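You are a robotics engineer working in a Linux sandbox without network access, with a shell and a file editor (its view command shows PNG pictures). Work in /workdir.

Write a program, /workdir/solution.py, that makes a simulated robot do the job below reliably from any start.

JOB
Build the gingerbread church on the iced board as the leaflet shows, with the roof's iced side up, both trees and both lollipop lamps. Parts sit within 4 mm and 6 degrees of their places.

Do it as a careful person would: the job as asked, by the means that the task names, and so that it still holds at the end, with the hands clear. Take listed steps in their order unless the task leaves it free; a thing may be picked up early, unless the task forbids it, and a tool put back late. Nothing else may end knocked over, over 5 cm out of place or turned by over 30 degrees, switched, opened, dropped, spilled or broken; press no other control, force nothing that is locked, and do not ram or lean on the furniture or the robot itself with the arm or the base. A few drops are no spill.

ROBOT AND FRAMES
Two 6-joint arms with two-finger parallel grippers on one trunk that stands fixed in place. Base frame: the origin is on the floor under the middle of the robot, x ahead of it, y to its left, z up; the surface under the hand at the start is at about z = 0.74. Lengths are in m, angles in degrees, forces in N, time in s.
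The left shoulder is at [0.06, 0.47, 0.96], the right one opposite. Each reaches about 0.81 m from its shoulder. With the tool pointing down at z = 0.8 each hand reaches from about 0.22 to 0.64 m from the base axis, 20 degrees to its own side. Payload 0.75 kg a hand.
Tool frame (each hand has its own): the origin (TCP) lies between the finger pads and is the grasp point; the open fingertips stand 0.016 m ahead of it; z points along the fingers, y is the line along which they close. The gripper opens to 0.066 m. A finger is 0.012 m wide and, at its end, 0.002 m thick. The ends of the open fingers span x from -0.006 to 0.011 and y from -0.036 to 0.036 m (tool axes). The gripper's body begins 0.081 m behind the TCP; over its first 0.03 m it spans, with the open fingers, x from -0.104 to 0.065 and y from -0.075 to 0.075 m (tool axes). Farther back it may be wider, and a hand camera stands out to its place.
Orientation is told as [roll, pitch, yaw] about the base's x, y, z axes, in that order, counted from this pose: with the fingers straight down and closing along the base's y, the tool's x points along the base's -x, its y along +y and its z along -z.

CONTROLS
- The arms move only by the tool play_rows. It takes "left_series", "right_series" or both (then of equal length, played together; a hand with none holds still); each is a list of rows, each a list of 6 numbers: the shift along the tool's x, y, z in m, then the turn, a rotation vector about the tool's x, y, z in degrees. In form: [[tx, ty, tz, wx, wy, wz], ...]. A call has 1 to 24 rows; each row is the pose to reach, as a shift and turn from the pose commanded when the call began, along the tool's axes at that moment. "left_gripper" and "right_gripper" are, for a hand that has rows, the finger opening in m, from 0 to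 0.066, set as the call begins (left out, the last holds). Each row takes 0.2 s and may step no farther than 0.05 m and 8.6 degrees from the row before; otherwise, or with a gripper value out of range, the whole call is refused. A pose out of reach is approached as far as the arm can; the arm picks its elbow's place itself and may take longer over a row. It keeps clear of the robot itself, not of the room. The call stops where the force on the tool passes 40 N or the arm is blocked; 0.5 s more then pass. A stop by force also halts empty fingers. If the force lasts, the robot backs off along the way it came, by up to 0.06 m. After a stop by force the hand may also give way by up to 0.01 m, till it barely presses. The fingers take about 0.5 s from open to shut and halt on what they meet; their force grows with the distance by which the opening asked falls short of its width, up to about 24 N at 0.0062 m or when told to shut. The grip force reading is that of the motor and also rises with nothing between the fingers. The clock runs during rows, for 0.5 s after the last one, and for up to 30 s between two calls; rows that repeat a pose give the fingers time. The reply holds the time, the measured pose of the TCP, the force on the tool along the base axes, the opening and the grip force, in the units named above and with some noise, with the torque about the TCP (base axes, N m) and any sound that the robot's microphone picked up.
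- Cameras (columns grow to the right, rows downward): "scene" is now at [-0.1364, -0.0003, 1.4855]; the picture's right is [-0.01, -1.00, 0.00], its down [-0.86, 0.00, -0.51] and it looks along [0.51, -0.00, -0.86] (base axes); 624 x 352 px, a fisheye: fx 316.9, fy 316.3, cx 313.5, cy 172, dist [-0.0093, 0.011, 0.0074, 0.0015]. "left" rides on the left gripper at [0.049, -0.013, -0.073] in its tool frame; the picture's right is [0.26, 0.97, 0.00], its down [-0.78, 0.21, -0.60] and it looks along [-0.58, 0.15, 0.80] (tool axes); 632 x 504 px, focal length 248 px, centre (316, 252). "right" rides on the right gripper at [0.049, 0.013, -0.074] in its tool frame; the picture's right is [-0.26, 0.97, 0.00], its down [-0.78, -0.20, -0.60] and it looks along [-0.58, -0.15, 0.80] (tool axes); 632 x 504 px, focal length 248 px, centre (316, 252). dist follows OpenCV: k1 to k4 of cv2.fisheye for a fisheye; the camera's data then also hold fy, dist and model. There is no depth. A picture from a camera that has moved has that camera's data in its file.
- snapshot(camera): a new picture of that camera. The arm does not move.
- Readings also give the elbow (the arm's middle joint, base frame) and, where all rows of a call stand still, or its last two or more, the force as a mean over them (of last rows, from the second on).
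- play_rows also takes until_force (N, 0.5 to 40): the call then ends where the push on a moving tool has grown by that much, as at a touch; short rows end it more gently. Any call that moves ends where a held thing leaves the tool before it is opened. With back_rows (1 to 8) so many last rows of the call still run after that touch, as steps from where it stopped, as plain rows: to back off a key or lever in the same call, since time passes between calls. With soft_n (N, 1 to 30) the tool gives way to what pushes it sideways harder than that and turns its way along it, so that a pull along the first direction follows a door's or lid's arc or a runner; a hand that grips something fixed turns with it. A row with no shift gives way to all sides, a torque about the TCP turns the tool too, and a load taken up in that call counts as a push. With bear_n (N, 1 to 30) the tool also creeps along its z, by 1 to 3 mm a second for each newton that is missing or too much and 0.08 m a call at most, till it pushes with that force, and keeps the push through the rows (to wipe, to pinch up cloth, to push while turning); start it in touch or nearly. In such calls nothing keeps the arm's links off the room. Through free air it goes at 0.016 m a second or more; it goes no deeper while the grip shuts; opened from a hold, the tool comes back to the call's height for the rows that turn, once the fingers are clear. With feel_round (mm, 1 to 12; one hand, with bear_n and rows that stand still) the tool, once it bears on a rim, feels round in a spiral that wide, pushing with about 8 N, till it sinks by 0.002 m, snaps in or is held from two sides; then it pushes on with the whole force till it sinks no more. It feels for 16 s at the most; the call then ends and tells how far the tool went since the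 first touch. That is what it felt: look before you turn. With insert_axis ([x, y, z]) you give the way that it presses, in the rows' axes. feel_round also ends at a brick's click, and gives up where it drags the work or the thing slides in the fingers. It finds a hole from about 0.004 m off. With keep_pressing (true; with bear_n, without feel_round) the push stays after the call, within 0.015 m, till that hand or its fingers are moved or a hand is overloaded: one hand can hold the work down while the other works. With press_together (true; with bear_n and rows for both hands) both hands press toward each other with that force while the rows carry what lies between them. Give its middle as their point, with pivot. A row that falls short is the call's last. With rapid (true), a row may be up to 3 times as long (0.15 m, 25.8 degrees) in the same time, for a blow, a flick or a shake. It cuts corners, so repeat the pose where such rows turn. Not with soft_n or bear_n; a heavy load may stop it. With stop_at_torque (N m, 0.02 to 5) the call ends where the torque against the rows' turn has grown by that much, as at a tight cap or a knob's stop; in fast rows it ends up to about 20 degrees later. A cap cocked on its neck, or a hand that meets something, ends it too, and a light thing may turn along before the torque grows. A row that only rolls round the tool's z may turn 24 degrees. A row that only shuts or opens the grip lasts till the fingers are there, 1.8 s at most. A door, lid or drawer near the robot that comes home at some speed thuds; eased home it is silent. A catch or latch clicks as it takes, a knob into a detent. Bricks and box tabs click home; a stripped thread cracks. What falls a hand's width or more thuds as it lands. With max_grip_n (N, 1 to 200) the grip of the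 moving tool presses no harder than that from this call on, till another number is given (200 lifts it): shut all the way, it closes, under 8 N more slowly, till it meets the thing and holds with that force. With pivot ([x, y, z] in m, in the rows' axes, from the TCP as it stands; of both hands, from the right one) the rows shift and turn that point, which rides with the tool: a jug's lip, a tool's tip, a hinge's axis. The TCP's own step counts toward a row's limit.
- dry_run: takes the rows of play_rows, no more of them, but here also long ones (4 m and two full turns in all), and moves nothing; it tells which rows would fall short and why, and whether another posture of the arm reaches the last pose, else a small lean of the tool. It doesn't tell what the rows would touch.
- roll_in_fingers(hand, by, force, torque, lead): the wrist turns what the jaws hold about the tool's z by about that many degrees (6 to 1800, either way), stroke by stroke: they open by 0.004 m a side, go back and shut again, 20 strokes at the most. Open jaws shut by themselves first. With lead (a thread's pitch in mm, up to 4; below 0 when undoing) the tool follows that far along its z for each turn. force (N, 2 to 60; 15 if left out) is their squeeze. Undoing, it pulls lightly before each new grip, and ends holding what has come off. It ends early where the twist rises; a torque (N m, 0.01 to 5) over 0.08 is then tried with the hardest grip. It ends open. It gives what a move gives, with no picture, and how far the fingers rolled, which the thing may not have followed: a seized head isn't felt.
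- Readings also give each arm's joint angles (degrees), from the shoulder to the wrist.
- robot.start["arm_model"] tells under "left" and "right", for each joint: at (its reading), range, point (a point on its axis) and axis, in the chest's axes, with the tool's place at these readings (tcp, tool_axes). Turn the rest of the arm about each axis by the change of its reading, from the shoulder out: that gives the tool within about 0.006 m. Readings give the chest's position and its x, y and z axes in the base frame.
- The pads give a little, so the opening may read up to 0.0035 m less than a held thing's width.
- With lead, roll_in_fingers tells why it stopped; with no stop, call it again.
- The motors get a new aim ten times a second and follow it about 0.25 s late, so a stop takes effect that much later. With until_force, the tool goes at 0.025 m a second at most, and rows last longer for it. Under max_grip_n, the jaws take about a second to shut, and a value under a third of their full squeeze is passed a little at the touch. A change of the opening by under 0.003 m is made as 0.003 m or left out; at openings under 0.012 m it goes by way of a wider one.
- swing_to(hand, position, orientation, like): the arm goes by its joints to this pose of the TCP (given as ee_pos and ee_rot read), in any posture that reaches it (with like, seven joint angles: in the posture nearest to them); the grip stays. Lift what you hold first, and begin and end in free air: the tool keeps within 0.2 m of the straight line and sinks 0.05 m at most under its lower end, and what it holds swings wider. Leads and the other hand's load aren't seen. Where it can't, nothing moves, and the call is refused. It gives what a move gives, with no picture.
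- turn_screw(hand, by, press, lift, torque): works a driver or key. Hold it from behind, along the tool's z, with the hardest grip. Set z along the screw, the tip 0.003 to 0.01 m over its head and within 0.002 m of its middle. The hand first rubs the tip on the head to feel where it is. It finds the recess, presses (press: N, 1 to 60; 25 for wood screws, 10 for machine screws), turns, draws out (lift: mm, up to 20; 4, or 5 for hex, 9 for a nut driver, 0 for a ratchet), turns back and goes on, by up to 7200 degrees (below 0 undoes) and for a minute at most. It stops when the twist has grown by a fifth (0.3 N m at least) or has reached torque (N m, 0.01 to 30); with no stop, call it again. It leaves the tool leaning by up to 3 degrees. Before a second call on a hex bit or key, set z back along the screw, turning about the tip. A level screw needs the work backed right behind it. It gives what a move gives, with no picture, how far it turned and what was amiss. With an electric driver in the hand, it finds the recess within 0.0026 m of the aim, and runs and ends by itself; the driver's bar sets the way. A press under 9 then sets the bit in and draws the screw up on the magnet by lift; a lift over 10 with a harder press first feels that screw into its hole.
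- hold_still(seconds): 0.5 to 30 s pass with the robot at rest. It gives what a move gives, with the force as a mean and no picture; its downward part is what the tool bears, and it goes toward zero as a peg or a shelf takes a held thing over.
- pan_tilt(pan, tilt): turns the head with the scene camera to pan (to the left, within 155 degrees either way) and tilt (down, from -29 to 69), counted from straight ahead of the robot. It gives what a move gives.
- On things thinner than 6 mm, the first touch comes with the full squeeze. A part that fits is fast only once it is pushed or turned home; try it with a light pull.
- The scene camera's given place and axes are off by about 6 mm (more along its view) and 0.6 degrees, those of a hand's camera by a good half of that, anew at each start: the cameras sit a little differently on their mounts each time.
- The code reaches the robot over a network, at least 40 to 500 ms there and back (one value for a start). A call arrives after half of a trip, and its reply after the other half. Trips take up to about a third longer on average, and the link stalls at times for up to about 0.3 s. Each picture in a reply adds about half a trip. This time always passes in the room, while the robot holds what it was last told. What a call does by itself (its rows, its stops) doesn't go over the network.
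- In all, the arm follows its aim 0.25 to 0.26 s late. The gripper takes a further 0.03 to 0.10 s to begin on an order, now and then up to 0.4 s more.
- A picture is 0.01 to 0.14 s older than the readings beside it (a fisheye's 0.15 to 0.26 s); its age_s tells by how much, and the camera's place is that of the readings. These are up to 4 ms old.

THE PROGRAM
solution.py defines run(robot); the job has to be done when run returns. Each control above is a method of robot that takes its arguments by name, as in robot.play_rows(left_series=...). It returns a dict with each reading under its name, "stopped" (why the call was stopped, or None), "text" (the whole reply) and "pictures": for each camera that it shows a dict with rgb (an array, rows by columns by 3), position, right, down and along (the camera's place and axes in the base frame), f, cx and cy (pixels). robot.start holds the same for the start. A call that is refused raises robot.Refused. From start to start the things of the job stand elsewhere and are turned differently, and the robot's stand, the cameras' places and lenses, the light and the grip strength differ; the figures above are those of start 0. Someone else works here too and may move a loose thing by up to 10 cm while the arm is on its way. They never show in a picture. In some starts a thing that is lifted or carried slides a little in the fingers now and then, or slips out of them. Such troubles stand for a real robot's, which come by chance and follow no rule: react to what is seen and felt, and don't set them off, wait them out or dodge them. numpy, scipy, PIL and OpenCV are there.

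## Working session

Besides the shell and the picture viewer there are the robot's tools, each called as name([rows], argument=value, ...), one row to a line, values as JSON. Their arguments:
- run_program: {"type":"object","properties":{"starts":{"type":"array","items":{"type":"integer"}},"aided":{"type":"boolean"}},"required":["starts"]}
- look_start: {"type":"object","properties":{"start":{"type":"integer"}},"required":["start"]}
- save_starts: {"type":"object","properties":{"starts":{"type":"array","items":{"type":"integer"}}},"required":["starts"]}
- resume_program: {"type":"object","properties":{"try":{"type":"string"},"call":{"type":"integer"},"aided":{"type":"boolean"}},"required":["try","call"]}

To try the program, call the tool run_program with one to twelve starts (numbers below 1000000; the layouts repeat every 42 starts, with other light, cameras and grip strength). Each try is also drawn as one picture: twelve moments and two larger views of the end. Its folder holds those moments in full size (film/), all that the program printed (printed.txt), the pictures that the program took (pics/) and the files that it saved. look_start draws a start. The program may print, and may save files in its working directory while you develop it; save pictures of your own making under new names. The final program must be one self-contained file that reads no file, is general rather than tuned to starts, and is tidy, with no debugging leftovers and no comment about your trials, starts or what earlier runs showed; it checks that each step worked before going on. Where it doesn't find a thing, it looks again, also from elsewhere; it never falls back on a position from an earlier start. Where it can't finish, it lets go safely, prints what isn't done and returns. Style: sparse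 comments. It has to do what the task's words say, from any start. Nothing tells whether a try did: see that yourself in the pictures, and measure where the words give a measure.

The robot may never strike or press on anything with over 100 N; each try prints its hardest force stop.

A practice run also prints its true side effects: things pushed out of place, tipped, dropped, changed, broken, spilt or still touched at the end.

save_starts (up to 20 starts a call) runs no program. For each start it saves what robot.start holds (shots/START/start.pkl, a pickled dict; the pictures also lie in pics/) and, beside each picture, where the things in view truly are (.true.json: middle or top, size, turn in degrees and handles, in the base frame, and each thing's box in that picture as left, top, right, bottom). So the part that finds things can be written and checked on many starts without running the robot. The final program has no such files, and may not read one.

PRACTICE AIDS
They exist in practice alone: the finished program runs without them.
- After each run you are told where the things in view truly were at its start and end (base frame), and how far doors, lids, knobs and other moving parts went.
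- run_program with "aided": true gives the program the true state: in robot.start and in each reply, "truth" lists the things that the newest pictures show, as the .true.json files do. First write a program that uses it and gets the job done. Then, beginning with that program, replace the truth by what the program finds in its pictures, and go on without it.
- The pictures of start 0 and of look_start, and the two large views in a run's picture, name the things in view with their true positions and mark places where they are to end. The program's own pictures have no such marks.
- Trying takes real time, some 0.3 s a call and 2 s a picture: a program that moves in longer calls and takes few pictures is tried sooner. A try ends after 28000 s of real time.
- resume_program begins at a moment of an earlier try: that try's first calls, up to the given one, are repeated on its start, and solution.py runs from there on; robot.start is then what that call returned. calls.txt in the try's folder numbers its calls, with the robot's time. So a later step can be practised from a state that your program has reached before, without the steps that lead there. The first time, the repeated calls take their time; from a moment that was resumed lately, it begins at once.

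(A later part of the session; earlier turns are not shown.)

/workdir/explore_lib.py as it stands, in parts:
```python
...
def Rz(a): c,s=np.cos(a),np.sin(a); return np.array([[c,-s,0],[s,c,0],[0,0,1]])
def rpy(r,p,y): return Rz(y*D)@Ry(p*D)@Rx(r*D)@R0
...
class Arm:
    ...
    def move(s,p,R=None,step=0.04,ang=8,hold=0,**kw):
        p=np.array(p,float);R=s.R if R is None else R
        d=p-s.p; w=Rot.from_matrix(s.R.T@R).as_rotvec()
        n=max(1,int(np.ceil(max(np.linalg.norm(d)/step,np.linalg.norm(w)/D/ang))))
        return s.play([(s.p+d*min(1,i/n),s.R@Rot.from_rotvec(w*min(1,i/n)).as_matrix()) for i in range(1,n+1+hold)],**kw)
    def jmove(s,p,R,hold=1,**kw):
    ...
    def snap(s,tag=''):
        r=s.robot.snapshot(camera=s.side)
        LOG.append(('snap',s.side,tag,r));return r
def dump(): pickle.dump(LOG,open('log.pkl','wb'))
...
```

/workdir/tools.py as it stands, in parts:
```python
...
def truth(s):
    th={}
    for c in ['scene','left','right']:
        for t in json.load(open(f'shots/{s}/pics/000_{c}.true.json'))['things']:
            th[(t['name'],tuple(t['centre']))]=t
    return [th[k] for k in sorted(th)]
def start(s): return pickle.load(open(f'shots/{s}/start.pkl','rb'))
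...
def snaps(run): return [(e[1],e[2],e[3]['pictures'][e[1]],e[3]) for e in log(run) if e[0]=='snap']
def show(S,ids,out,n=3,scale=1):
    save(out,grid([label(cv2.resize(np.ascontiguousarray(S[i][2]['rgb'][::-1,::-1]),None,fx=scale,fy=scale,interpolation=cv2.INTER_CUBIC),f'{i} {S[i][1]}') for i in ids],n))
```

View /workdir/tmp/a.png

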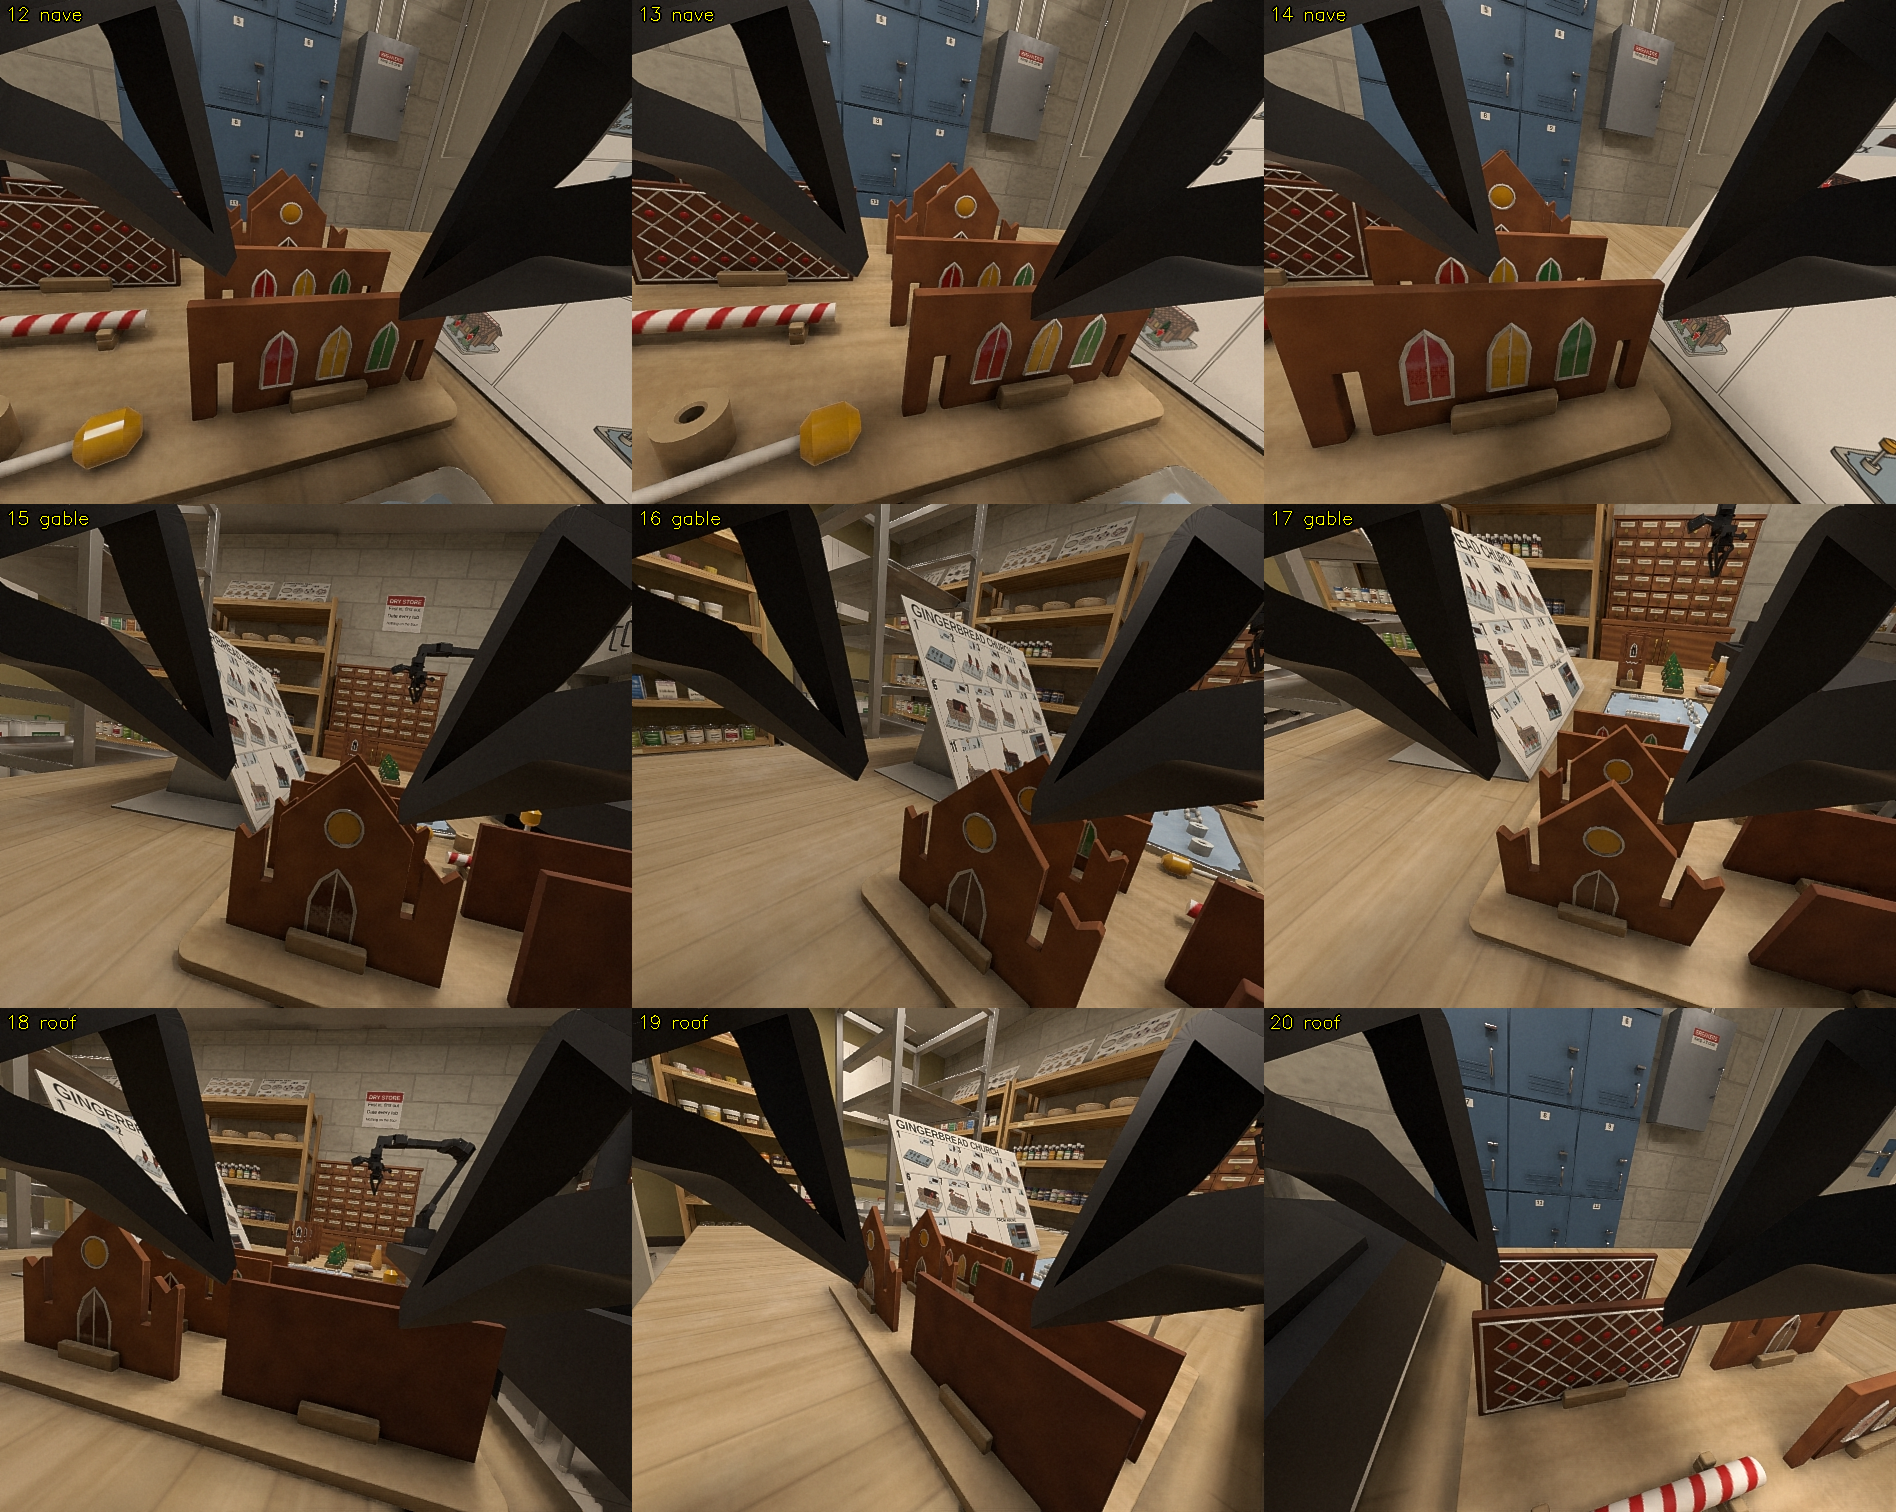

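View /workdir/tmp/b.png

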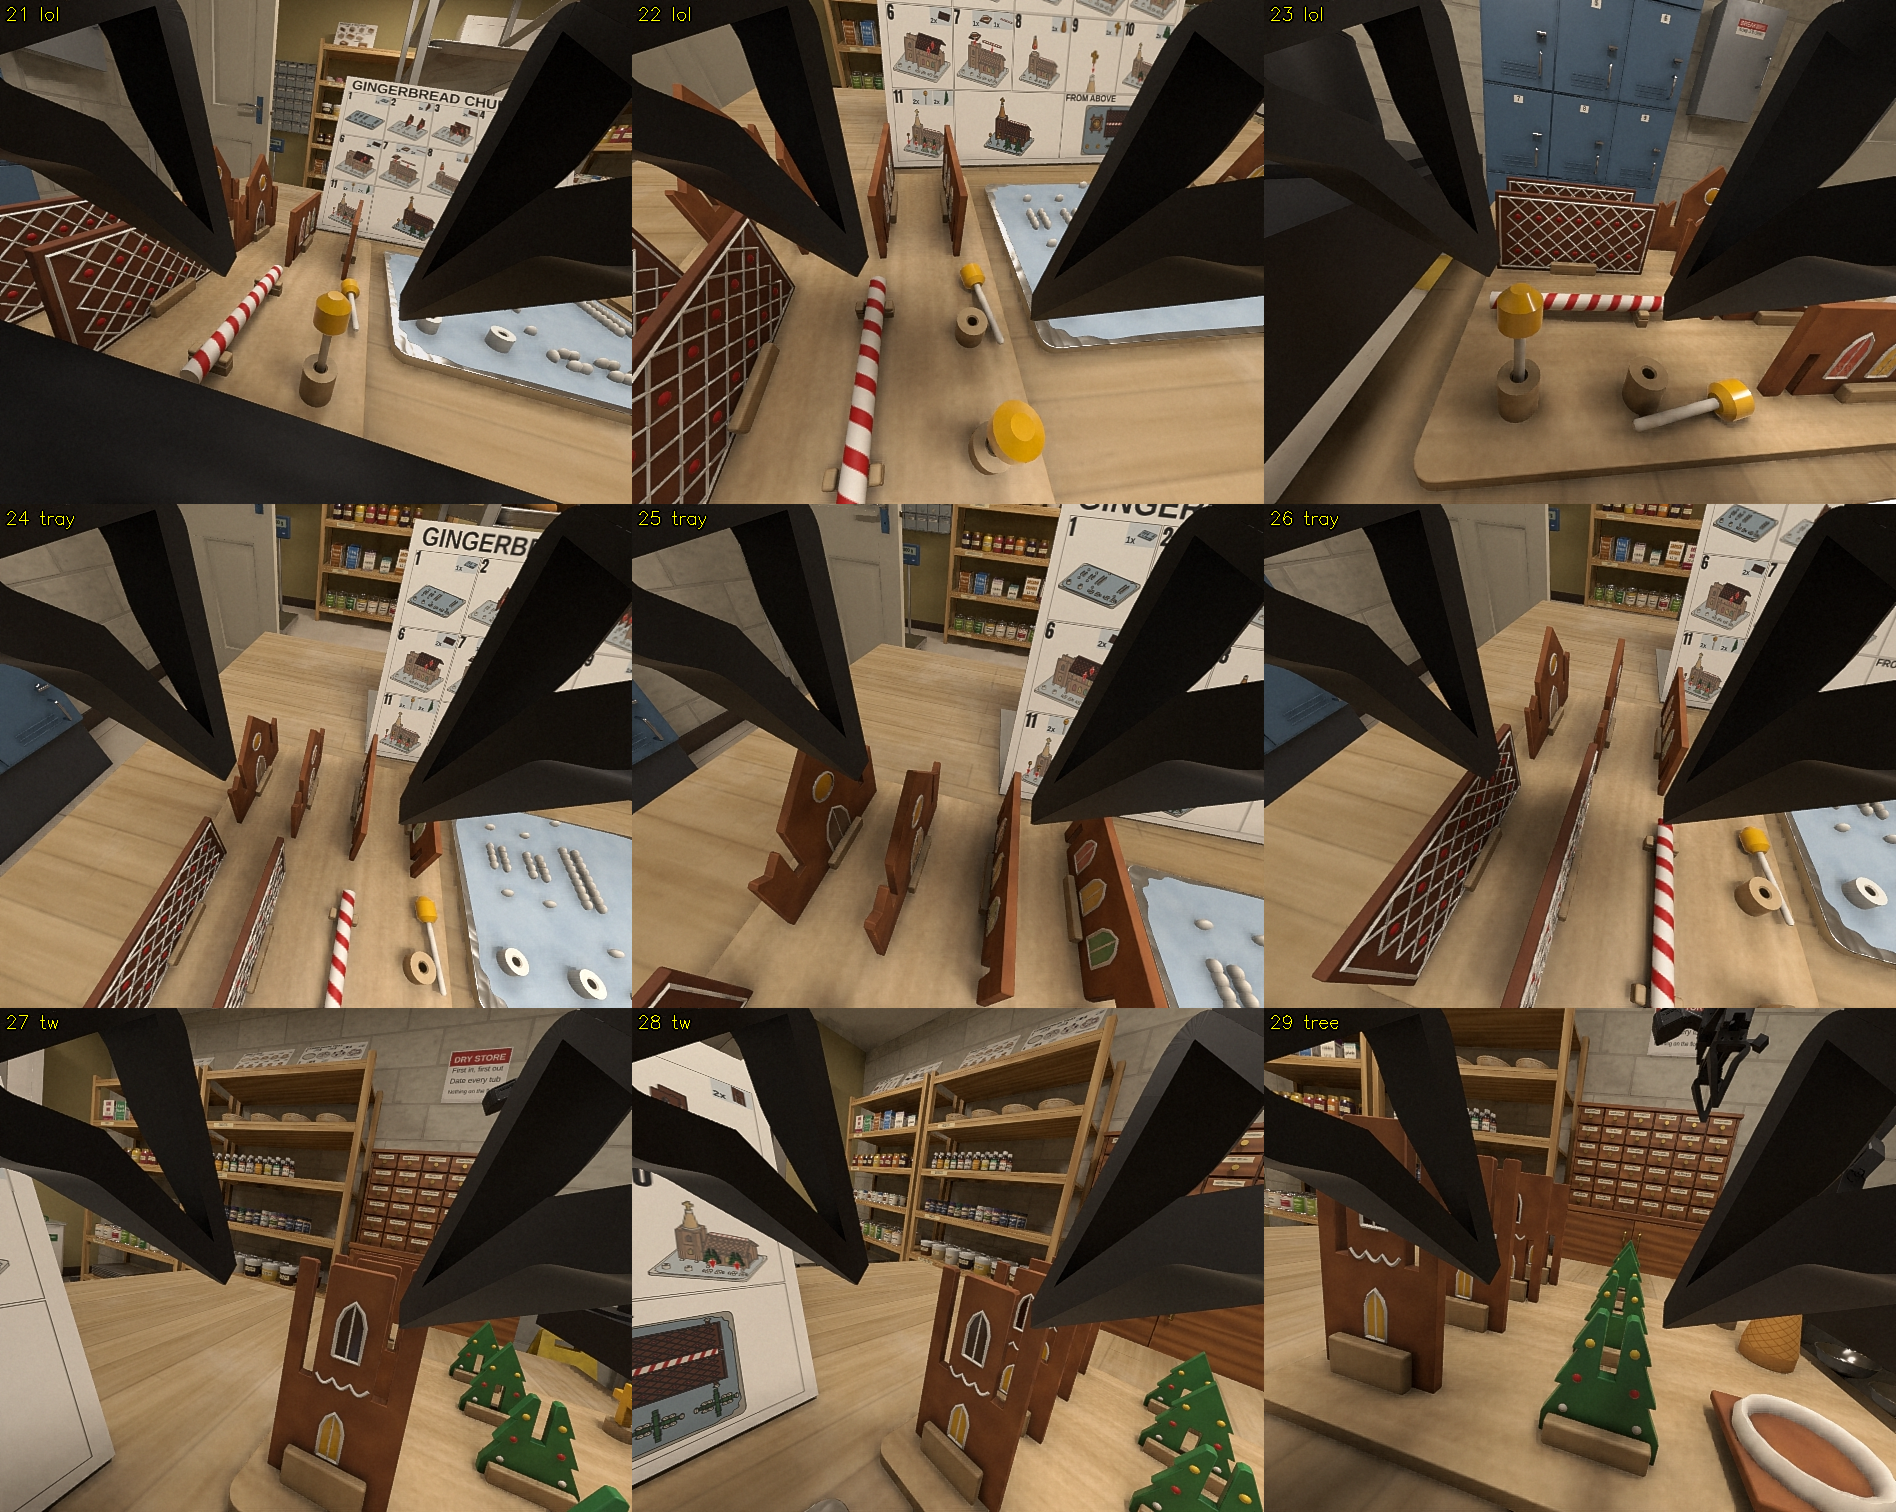

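View /workdir/tmp/c.png

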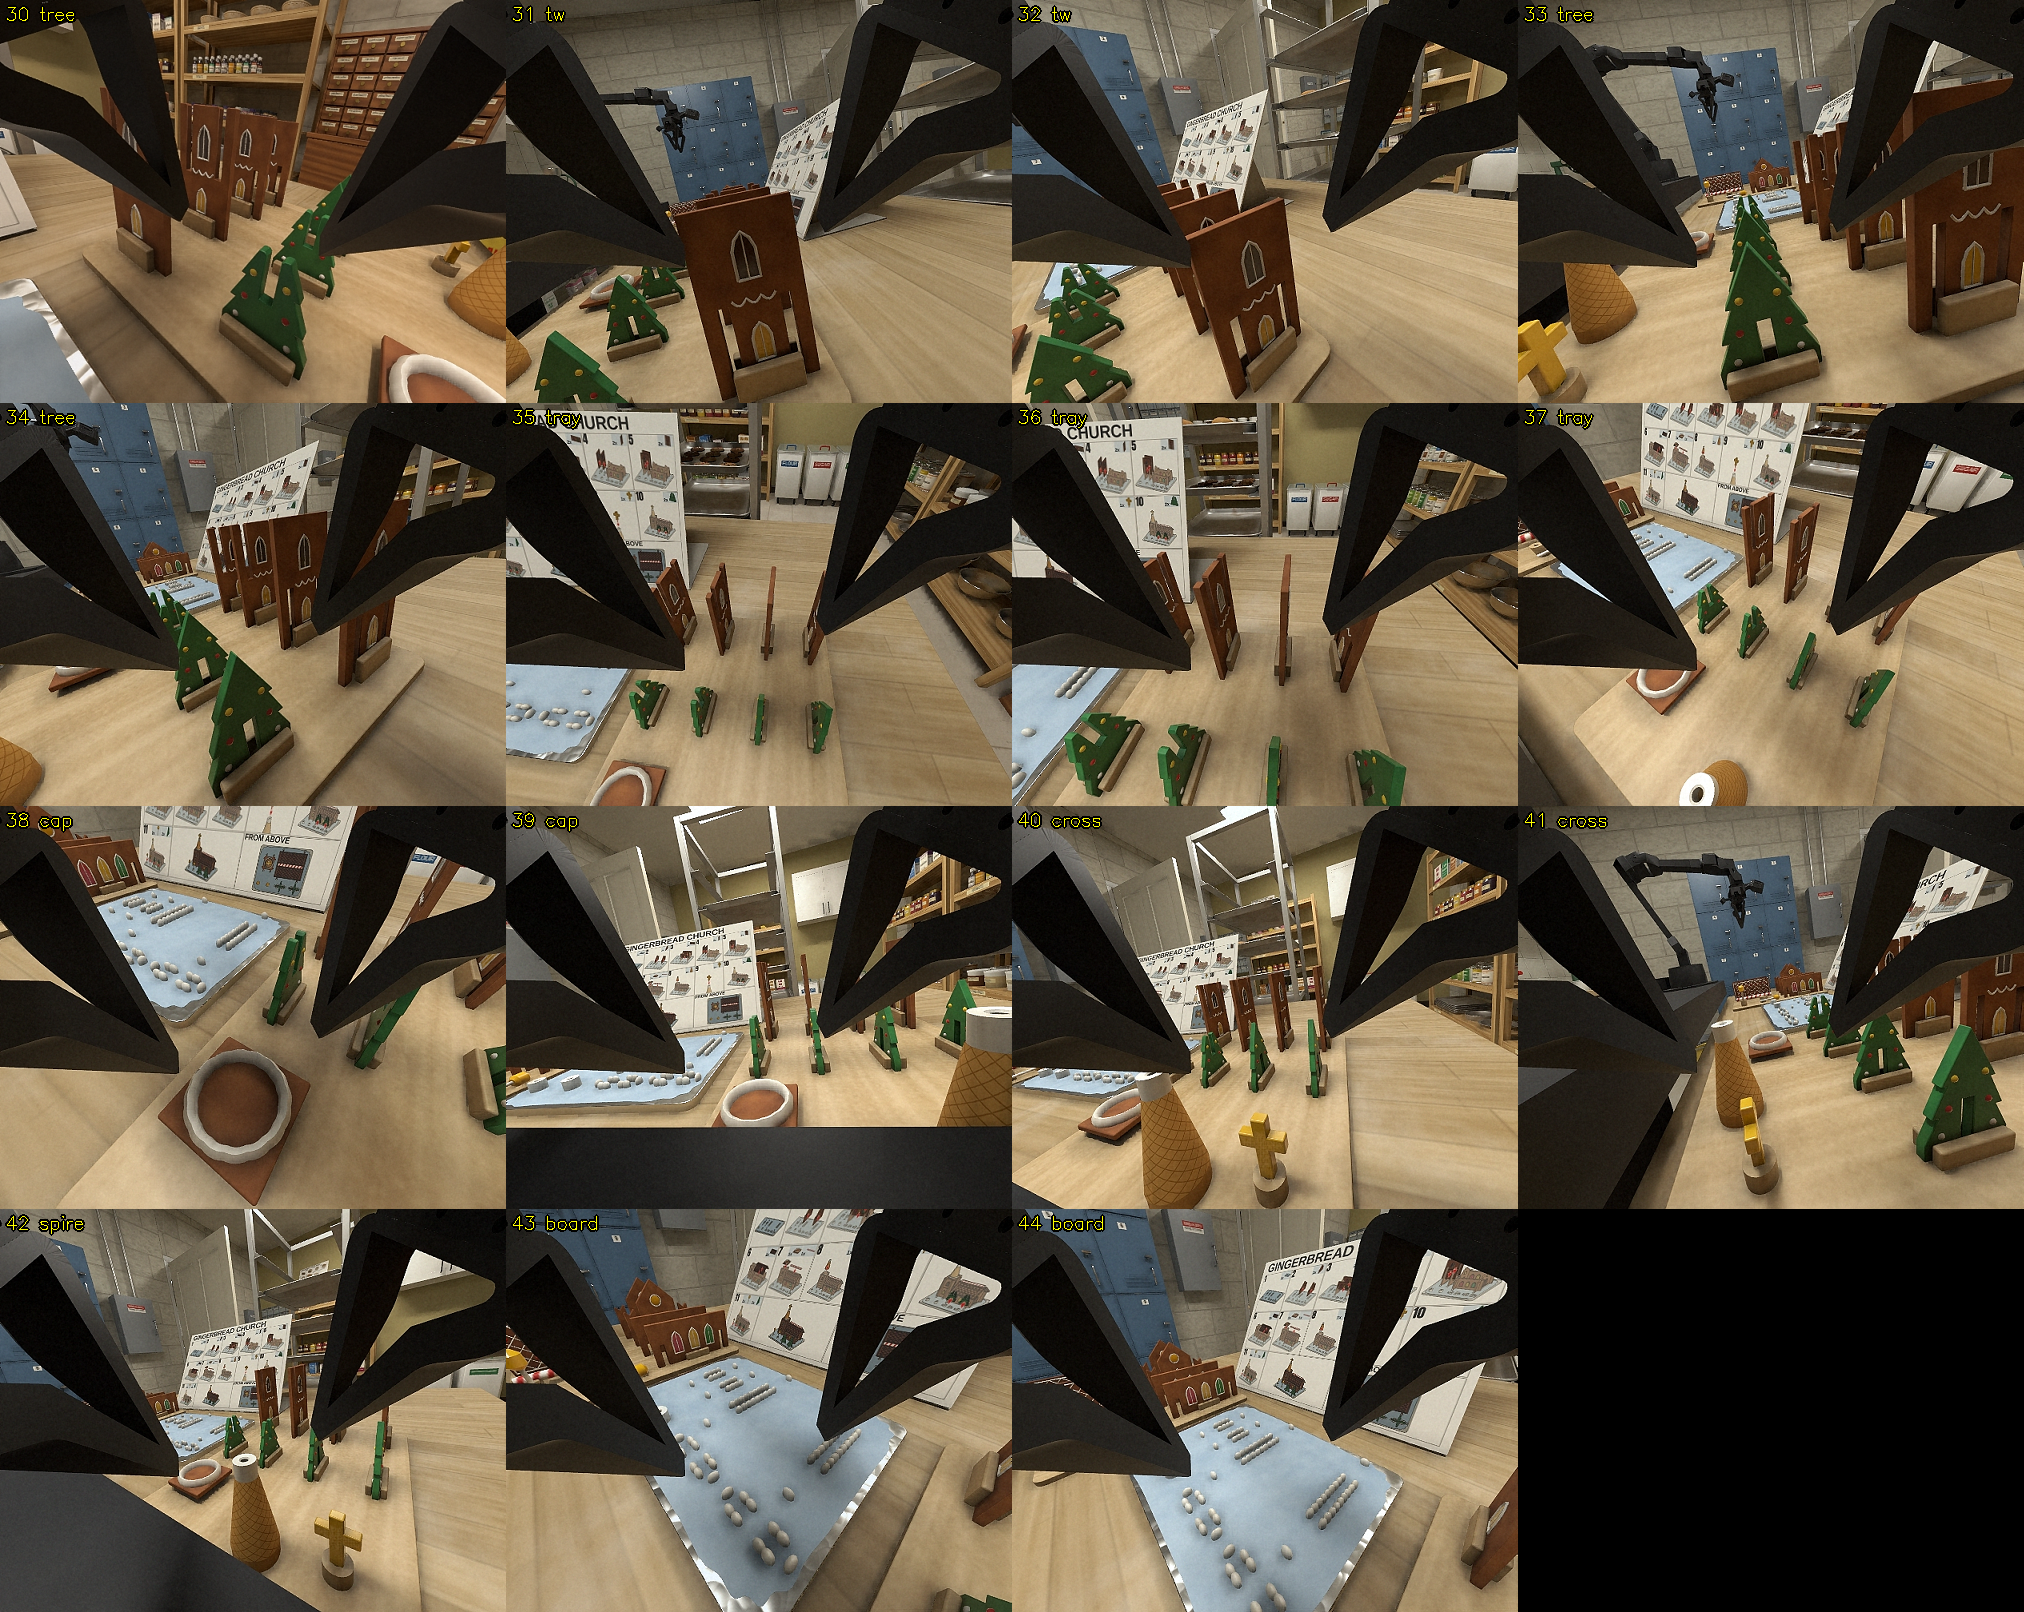

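```bash
cd /workdir; python3 -c "
from tools import *
print(json.dumps(truth(35)[0]))
for s in range(42):
    T=truth(s)
    g=lambda n:[t for t in T if n in t['name']]
    b=g('board');nv=g('nave');tw=g('tower');lo=g('lolli')
    f=lambda t:'(%.3f %.3f)'%tuple(t['centre'][:2])
    nv.sort(key=lambda t:t['centre'][1]);tw.sort(key=lambda t:-t['centre'][1])
    print(s,'B',f(b[0]),round(b[0].get('yaw',b[0].get('turn',0))) ,'N',f(nv[0]),'T',f(tw[0]),f(tw[-1]),'L',[f(t)+'%.3f'%t['centre'][2] for t in lo])
"; cat start0/pics/000_left.json
```

```text
{"name": "cookie tree half", "centre": [0.365, -0.257, 0.785], "size": [0.052, 0.006, 0.074], "yaw": -1.0, "tilt": 0, "foot_top_z": [0.748, 0.822], "box": [151, 144, 197, 191]}
0 B (0.511 0.036) -91 N (0.560 0.230) T (0.594 -0.174) (0.600 -0.374) L ['(0.306 0.500)0.746']
1 B (0.439 0.123) -90 N (0.510 0.330) T (0.545 -0.066) (0.544 -0.266) L ['(0.439 0.579)0.749']
2 B (0.505 0.030) -90 N (0.560 0.230) T (0.600 -0.166) (0.624 -0.365) L ['(0.442 0.216)0.757']
3 B (0.405 0.030) -90 N (0.460 0.230) T (0.506 -0.162) (0.523 -0.362) L ['(0.267 0.218)0.757']
4 B (0.512 0.081) -88 N (0.560 0.280) T (0.569 -0.120) (0.571 -0.320) L ['(0.383 0.315)0.757']
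5 B (0.360 0.137) 93 N (0.460 0.330) T (0.484 -0.073) (0.474 -0.273) L ['(0.250 0.330)0.782']
6 B (0.502 0.041) -89 N (0.560 0.230) T (0.571 -0.163) (0.575 -0.363) L ['(0.316 0.172)0.746']
7 B (0.405 0.130) -90 N (0.460 0.330) T (0.492 -0.068) (0.507 -0.267) L ['(0.282 0.341)0.757']
8 B (0.497 0.036) -92 N (0.560 0.230) T (0.590 -0.169) (0.584 -0.369) L ['(0.345 0.264)0.757']
9 B (0.420 0.021) -85 N (0.460 0.230) T (0.470 -0.176) (0.481 -0.376) L ['(0.368 0.221)0.757']
10 B (0.474 0.139) -90 N (0.510 0.330) T (0.522 -0.067) (0.522 -0.267) L ['(0.323 0.317)0.757']
11 B (0.517 -0.059) -90 N (0.560 0.130) T (0.595 -0.270) (0.595 -0.470) L ['(0.382 0.228)0.757']
12 B (0.405 0.130) -90 N (0.460 0.330) T (0.467 -0.072) (0.467 -0.272) L ['(0.297 0.302)0.750']
13 B (0.462 0.029) -91 N (0.560 0.230) T (0.591 -0.174) (0.604 -0.374) L ['(0.338 0.212)0.757']
14 B (0.459 -0.025) -89 N (0.510 0.180) T (0.532 -0.215) (0.534 -0.415) L ['(0.361 0.123)0.749']
15 B (0.435 0.077) -91 N (0.510 0.280) T (0.525 -0.119) (0.541 -0.319) L ['(0.307 0.314)0.757']
16 B (0.422 -0.062) -92 N (0.460 0.130) T (0.495 -0.270) (0.495 -0.470) L ['(0.389 0.391)0.749']
17 B (0.423 0.229) -86 N (0.460 0.430) T (0.472 0.030) (0.483 -0.169) L ['(0.247 0.407)0.757']
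18 B (0.386 0.130) -177 N (0.460 0.330) T (0.492 -0.072) (0.498 -0.271) L ['(0.275 0.492)0.757']
19 B (0.421 0.118) -177 N (0.460 0.330) T (0.511 -0.063) (0.511 -0.263) L ['(0.275 0.368)0.757']
20 B (0.453 0.106) -4 N (0.510 0.330) T (0.545 -0.070) (0.545 -0.270) L ['(0.286 0.363)0.757']
21 B (0.405 0.130) -90 N (0.460 0.330) T (0.497 -0.061) (0.502 -0.261) L ['(0.328 0.305)0.751']
22 B (0.466 -0.018) -94 N (0.510 0.180) T (0.532 -0.219) (0.552 -0.418) L ['(0.313 0.179)0.757']
23 B (0.505 0.230) -90 N (0.560 0.430) T (0.604 0.038) (0.612 -0.162) L ['(0.438 0.402)0.757']
24 B (0.455 0.080) -90 N (0.510 0.280) T (0.559 -0.119) (0.567 -0.319) L ['(0.394 0.282)0.757']
25 B (0.392 0.025) -94 N (0.460 0.230) T (0.487 -0.172) (0.497 -0.372) L ['(0.347 0.230)0.757']
26 B (0.474 -0.020) -90 N (0.510 0.180) T (0.540 -0.213) (0.545 -0.413) L ['(0.297 0.205)0.757']
27 B (0.460 0.077) 173 N (0.560 0.280) T (0.595 -0.126) (0.595 -0.326) L ['(0.368 0.272)0.757']
28 B (0.489 0.032) -88 N (0.510 0.230) T (0.534 -0.166) (0.543 -0.365) L ['(0.298 0.191)0.751']
29 B (0.547 0.028) -90 N (0.560 0.230) T (0.582 -0.173) (0.593 -0.372) L ['(0.417 0.210)0.757']
30 B (0.405 0.080) -90 N (0.460 0.280) T (0.481 -0.111) (0.505 -0.310) L ['(0.287 0.284)0.754']
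31 B (0.444 0.029) -89 N (0.510 0.230) T (0.536 -0.168) (0.554 -0.367) L ['(0.378 0.229)0.757']
32 B (0.360 0.102) -175 N (0.460 0.330) T (0.495 -0.070) (0.495 -0.270) L ['(0.250 0.298)0.757']
33 B (0.405 0.030) -90 N (0.460 0.230) T (0.498 -0.170) (0.513 -0.370) L ['(0.287 0.247)0.757']
34 B (0.505 0.030) -90 N (0.560 0.230) T (0.595 -0.160) (0.605 -0.359) L ['(0.379 0.340)0.757']
35 B (0.409 0.140) -90 N (0.460 0.330) T (0.482 -0.058) (0.480 -0.258) L ['(0.250 0.330)0.782']
36 B (0.394 0.243) -90 N (0.460 0.430) T (0.495 0.030) (0.495 -0.170) L ['(0.250 0.430)0.782']
37 B (0.495 0.026) -178 N (0.560 0.230) T (0.595 -0.170) (0.595 -0.370) L ['(0.446 0.220)0.757']
38 B (0.505 0.130) -90 N (0.560 0.330) T (0.585 -0.061) (0.605 -0.260) L ['(0.379 0.307)0.757']
39 B (0.474 0.181) -89 N (0.510 0.380) T (0.535 -0.013) (0.530 -0.213) L ['(0.321 0.380)0.757']
40 B (0.455 0.080) -90 N (0.510 0.280) T (0.532 -0.110) (0.530 -0.310) L ['(0.300 0.280)0.782']
41 B (0.505 0.080) -90 N (0.560 0.280) T (0.591 -0.110) (0.602 -0.310) L ['(0.436 0.259)0.751']
{"position": [0.3232, 0.1777, 1.0811], "right": [-0.2535, 0.9672, 0.0182], "down": [0.7852, 0.1947, 0.5878], "along": [0.5649, 0.1633, -0.8088], "f": 248.3, "cx": 316.0, "cy": 252.0, "age_s": 0.026}
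```

```bash
cd /workdir; cat > exp.py <<'EOF'
def run(robot):
    L=Arm(robot,'left')
    def rep(tag,r): print(tag,np.round(r['left_ee_pos'],4),r['left_ft_force'],r['left_opening'],r['left_gripper_force'],r['stopped'],[l for l in r['text'].split('\n') if 'sound' in l or 'hear' in l])
    def th(n):
        r=robot.snapshot(camera='scene');return [(t['centre'],t['yaw'],t['tilt']) for t in r['truth'] if n in t['name']]
    T=robot.start['truth'];b=[t for t in T if 'board' in t['name']][0]
    c=np.array(b['centre']);s=c+Rz(b['yaw']*D)@[-0.11,-0.065,0];s[2]=0.768
    R=rpy(0,0,-30)
    L.jmove(s+[0,0,0.15],R);rep('over',L.move(s+[0,0,0.04],hold=2));L.snap('a')
    rep('down',L.move(s+[0,0,0.002],hold=2,step=0.01));L.snap('b')
    rep('shut',L.move(L.p,hold=4,grip=0.0))
    for i in range(5): rep('drag',L.move(L.p-[0.025,0,0],step=0.006))
    L.snap('c')
    rep('open',L.move(L.p,hold=4,grip=0.04));L.move(L.p+[0,0,0.15]);print(th('board'))
    g=max([t for t in T if 'gable' in t['name']],key=lambda t:t['centre'][1]);p=np.array(g['centre'])+[0,0,0.04];R=rpy(0,-20,0)
    L.jmove(p+[0,0,0.1],R);L.move(p,hold=2,step=0.01);L.snap('d')
    rep('shut',L.move(L.p,hold=4,grip=0.0));L.snap('e')
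    rep('up',L.move(L.p+[0,0,0.05],hold=1));L.snap('f');print(th('gable'))
    rep('side',L.move(L.p+[0,0.09,0.0],hold=1))
    for i in range(8): rep('press',L.move(L.p-[0,0,0.012],step=0.004,hold=1))
    L.snap('g');print(th('gable'))
    rep('up',L.move(L.p+[0,0,0.15],hold=1));L.snap('h')
    rep('open',L.move(L.p,hold=4,grip=0.04));print(th('gable'));L.snap('i')
    dump()
EOF
cat explore_lib.py exp.py > solution.py
```

```text
(no output)
```

run_program(starts=[4], aided=true)

```text
start 4: the program ran to its end; ended at 49 s after 39 calls; force stops 0; side effects: none; picture: runs/011_start4/film.png
truly, at the start (base frame, m): iced cake board middle [0.512, 0.081, 0.751], turned -88.0 degrees; gingerbread gable middle [0.56, 0.48, 0.804], turned 0.0 degrees; nave wall middle [0.56, 0.346, 0.781], turned 0.0 degrees; roof panel middle [0.39, 0.48, 0.785], turned 0.0 degrees; tower wall middle [0.569, -0.12, 0.81], turned 0.0 degrees; tower wall middle [0.57, -0.254, 0.81], turned 0.0 degrees; cookie tree half middle [0.454, -0.121, 0.779], turned 0.0 degrees; cookie tree half middle [0.455, -0.255, 0.785], turned 0.0 degrees; gingerbread gable middle [0.56, 0.414, 0.804], turned 0.0 degrees; nave wall middle [0.56, 0.28, 0.781], turned 0.0 degrees; roof panel middle [0.39, 0.414, 0.785], turned 0.0 degrees; tower wall middle [0.569, -0.186, 0.81], turned 0.0 degrees; tower wall middle [0.571, -0.32, 0.81], turned 0.0 degrees; cookie tree half middle [0.454, -0.187, 0.779], turned 0.0 degrees; cookie tree half middle [0.456, -0.321, 0.785], turned 0.0 degrees; lollipop middle [0.383, 0.315, 0.757], turned 96.0 degrees
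truly, at the end (base frame, m): iced cake board middle [0.395, 0.093, 0.751], turned -80.0 degrees; gingerbread gable middle [0.536, 0.53, 0.758], turned 4.0 degrees; nave wall middle [0.56, 0.346, 0.781], turned 0.0 degrees; roof panel middle [0.39, 0.48, 0.785], turned 0.0 degrees; tower wall middle [0.569, -0.12, 0.81], turned 0.0 degrees; tower wall middle [0.57, -0.254, 0.81], turned 0.0 degrees; cookie tree half middle [0.454, -0.121, 0.779], turned 0.0 degrees; cookie tree half middle [0.455, -0.255, 0.785], turned 0.0 degrees; lollipop middle [0.553, 0.51, 0.75], turned 118.0 degrees; gingerbread gable middle [0.56, 0.414, 0.804], turned 0.0 degrees; nave wall middle [0.56, 0.28, 0.781], turned 0.0 degrees; roof panel middle [0.39, 0.414, 0.785], turned 0.0 degrees; tower wall middle [0.569, -0.186, 0.81], turned 0.0 degrees; tower wall middle [0.571, -0.32, 0.81], turned 0.0 degrees; cookie tree half middle [0.454, -0.187, 0.779], turned 0.0 degrees; cookie tree half middle [0.456, -0.321, 0.785], turned 0.0 degrees
over [0.444  0.1847 0.8141] [0.4, -0.3, 1.9] 0.066 0.1 None []
down [0.4442 0.1843 0.7763] [0.7, -0.8, 1.7] 0.066 0.0 None []
shut [0.4462 0.1858 0.7756] [2.8, -1.8, 3.4] 0.0 22.1 None []
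drag [0.4268 0.189  0.7712] [7.7, -3.2, 2.2] 0.0 22.9 None []
drag [0.4015 0.1886 0.7715] [7.8, -3.2, 0.9] 0.0 22.7 None []
drag [0.3754 0.1884 0.7715] [6.9, -4.0, 0.5] 0.0 22.3 None []
drag [0.3504 0.1881 0.7717] [6.4, -4.4, -1.0] 0.0 22.5 None []
drag [0.326  0.1882 0.772 ] [7.3, -4.0, -0.1] 0.0 22.6 None []
open [0.3213 0.1873 0.7711] [3.5, -1.8, -0.9] 0.0401 0.0 None []
[([0.395, 0.093, 0.751], -80.0, 0)]
shut [0.5606 0.4799 0.8459] [1.2, 1.4, 4.0] 0.0037 29.9 None []
up [0.5534 0.48   0.8771] [-0.4, 0.3, -3.8] 0.0034 30.4 None []
[([0.552, 0.477, 0.835], -5.0, 5), ([0.56, 0.414, 0.804], 0.0, 0)]
side [0.5559 0.5687 0.8889] [-6.1, -1.7, -0.7] 0.0034 29.6 None []
press [0.56   0.5695 0.8823] [0.5, 0.8, 1.0] 0.0034 29.4 None []
press [0.5595 0.5695 0.8695] [0.7, 0.8, 2.0] 0.0034 30.4 None []
press [0.5598 0.5683 0.8569] [1.0, -0.3, 2.6] 0.0034 29.7 None []
press [0.5594 0.568  0.846 ] [0.9, -0.5, 1.1] 0.0034 30.0 None []
press [0.5616 0.5687 0.8385] [-1.6, -1.3, 7.6] 0.0034 30.2 None []
press [0.5667 0.5695 0.838 ] [-3.5, 0.3, 16.3] 0.0034 30.0 None []
press [0.572  0.5699 0.8375] [-11.1, -2.1, 24.6] 0.0034 30.5 None []
press [0.5777 0.571  0.837 ] [-11.4, -3.2, 30.6] 0.0034 29.9 None []
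[([0.577, 0.568, 0.796], -5.0, 6), ([0.56, 0.414, 0.804], 0.0, 0)]
up [0.5545 0.5667 0.9303] [-0.5, -0.3, -3.6] 0.0034 30.4 None []
open [0.5545 0.5677 0.9319] [0.8, -0.2, -2.8] 0.0405 0.0 None ['heard: thud']
[([0.536, 0.53, 0.758], 4.0, 74), ([0.56, 0.414, 0.804], 0.0, 0)]
```

```bash
cd /workdir; python3 -c "
from tools import *
S=snaps('011_start4')
show(S,range(9),'tmp/a.png',scale=0.85)
print(S[0][3].keys())
"
```

```text
dict_keys(['stopped', 'text', 'taken', 'truth', 'pictures'])
```

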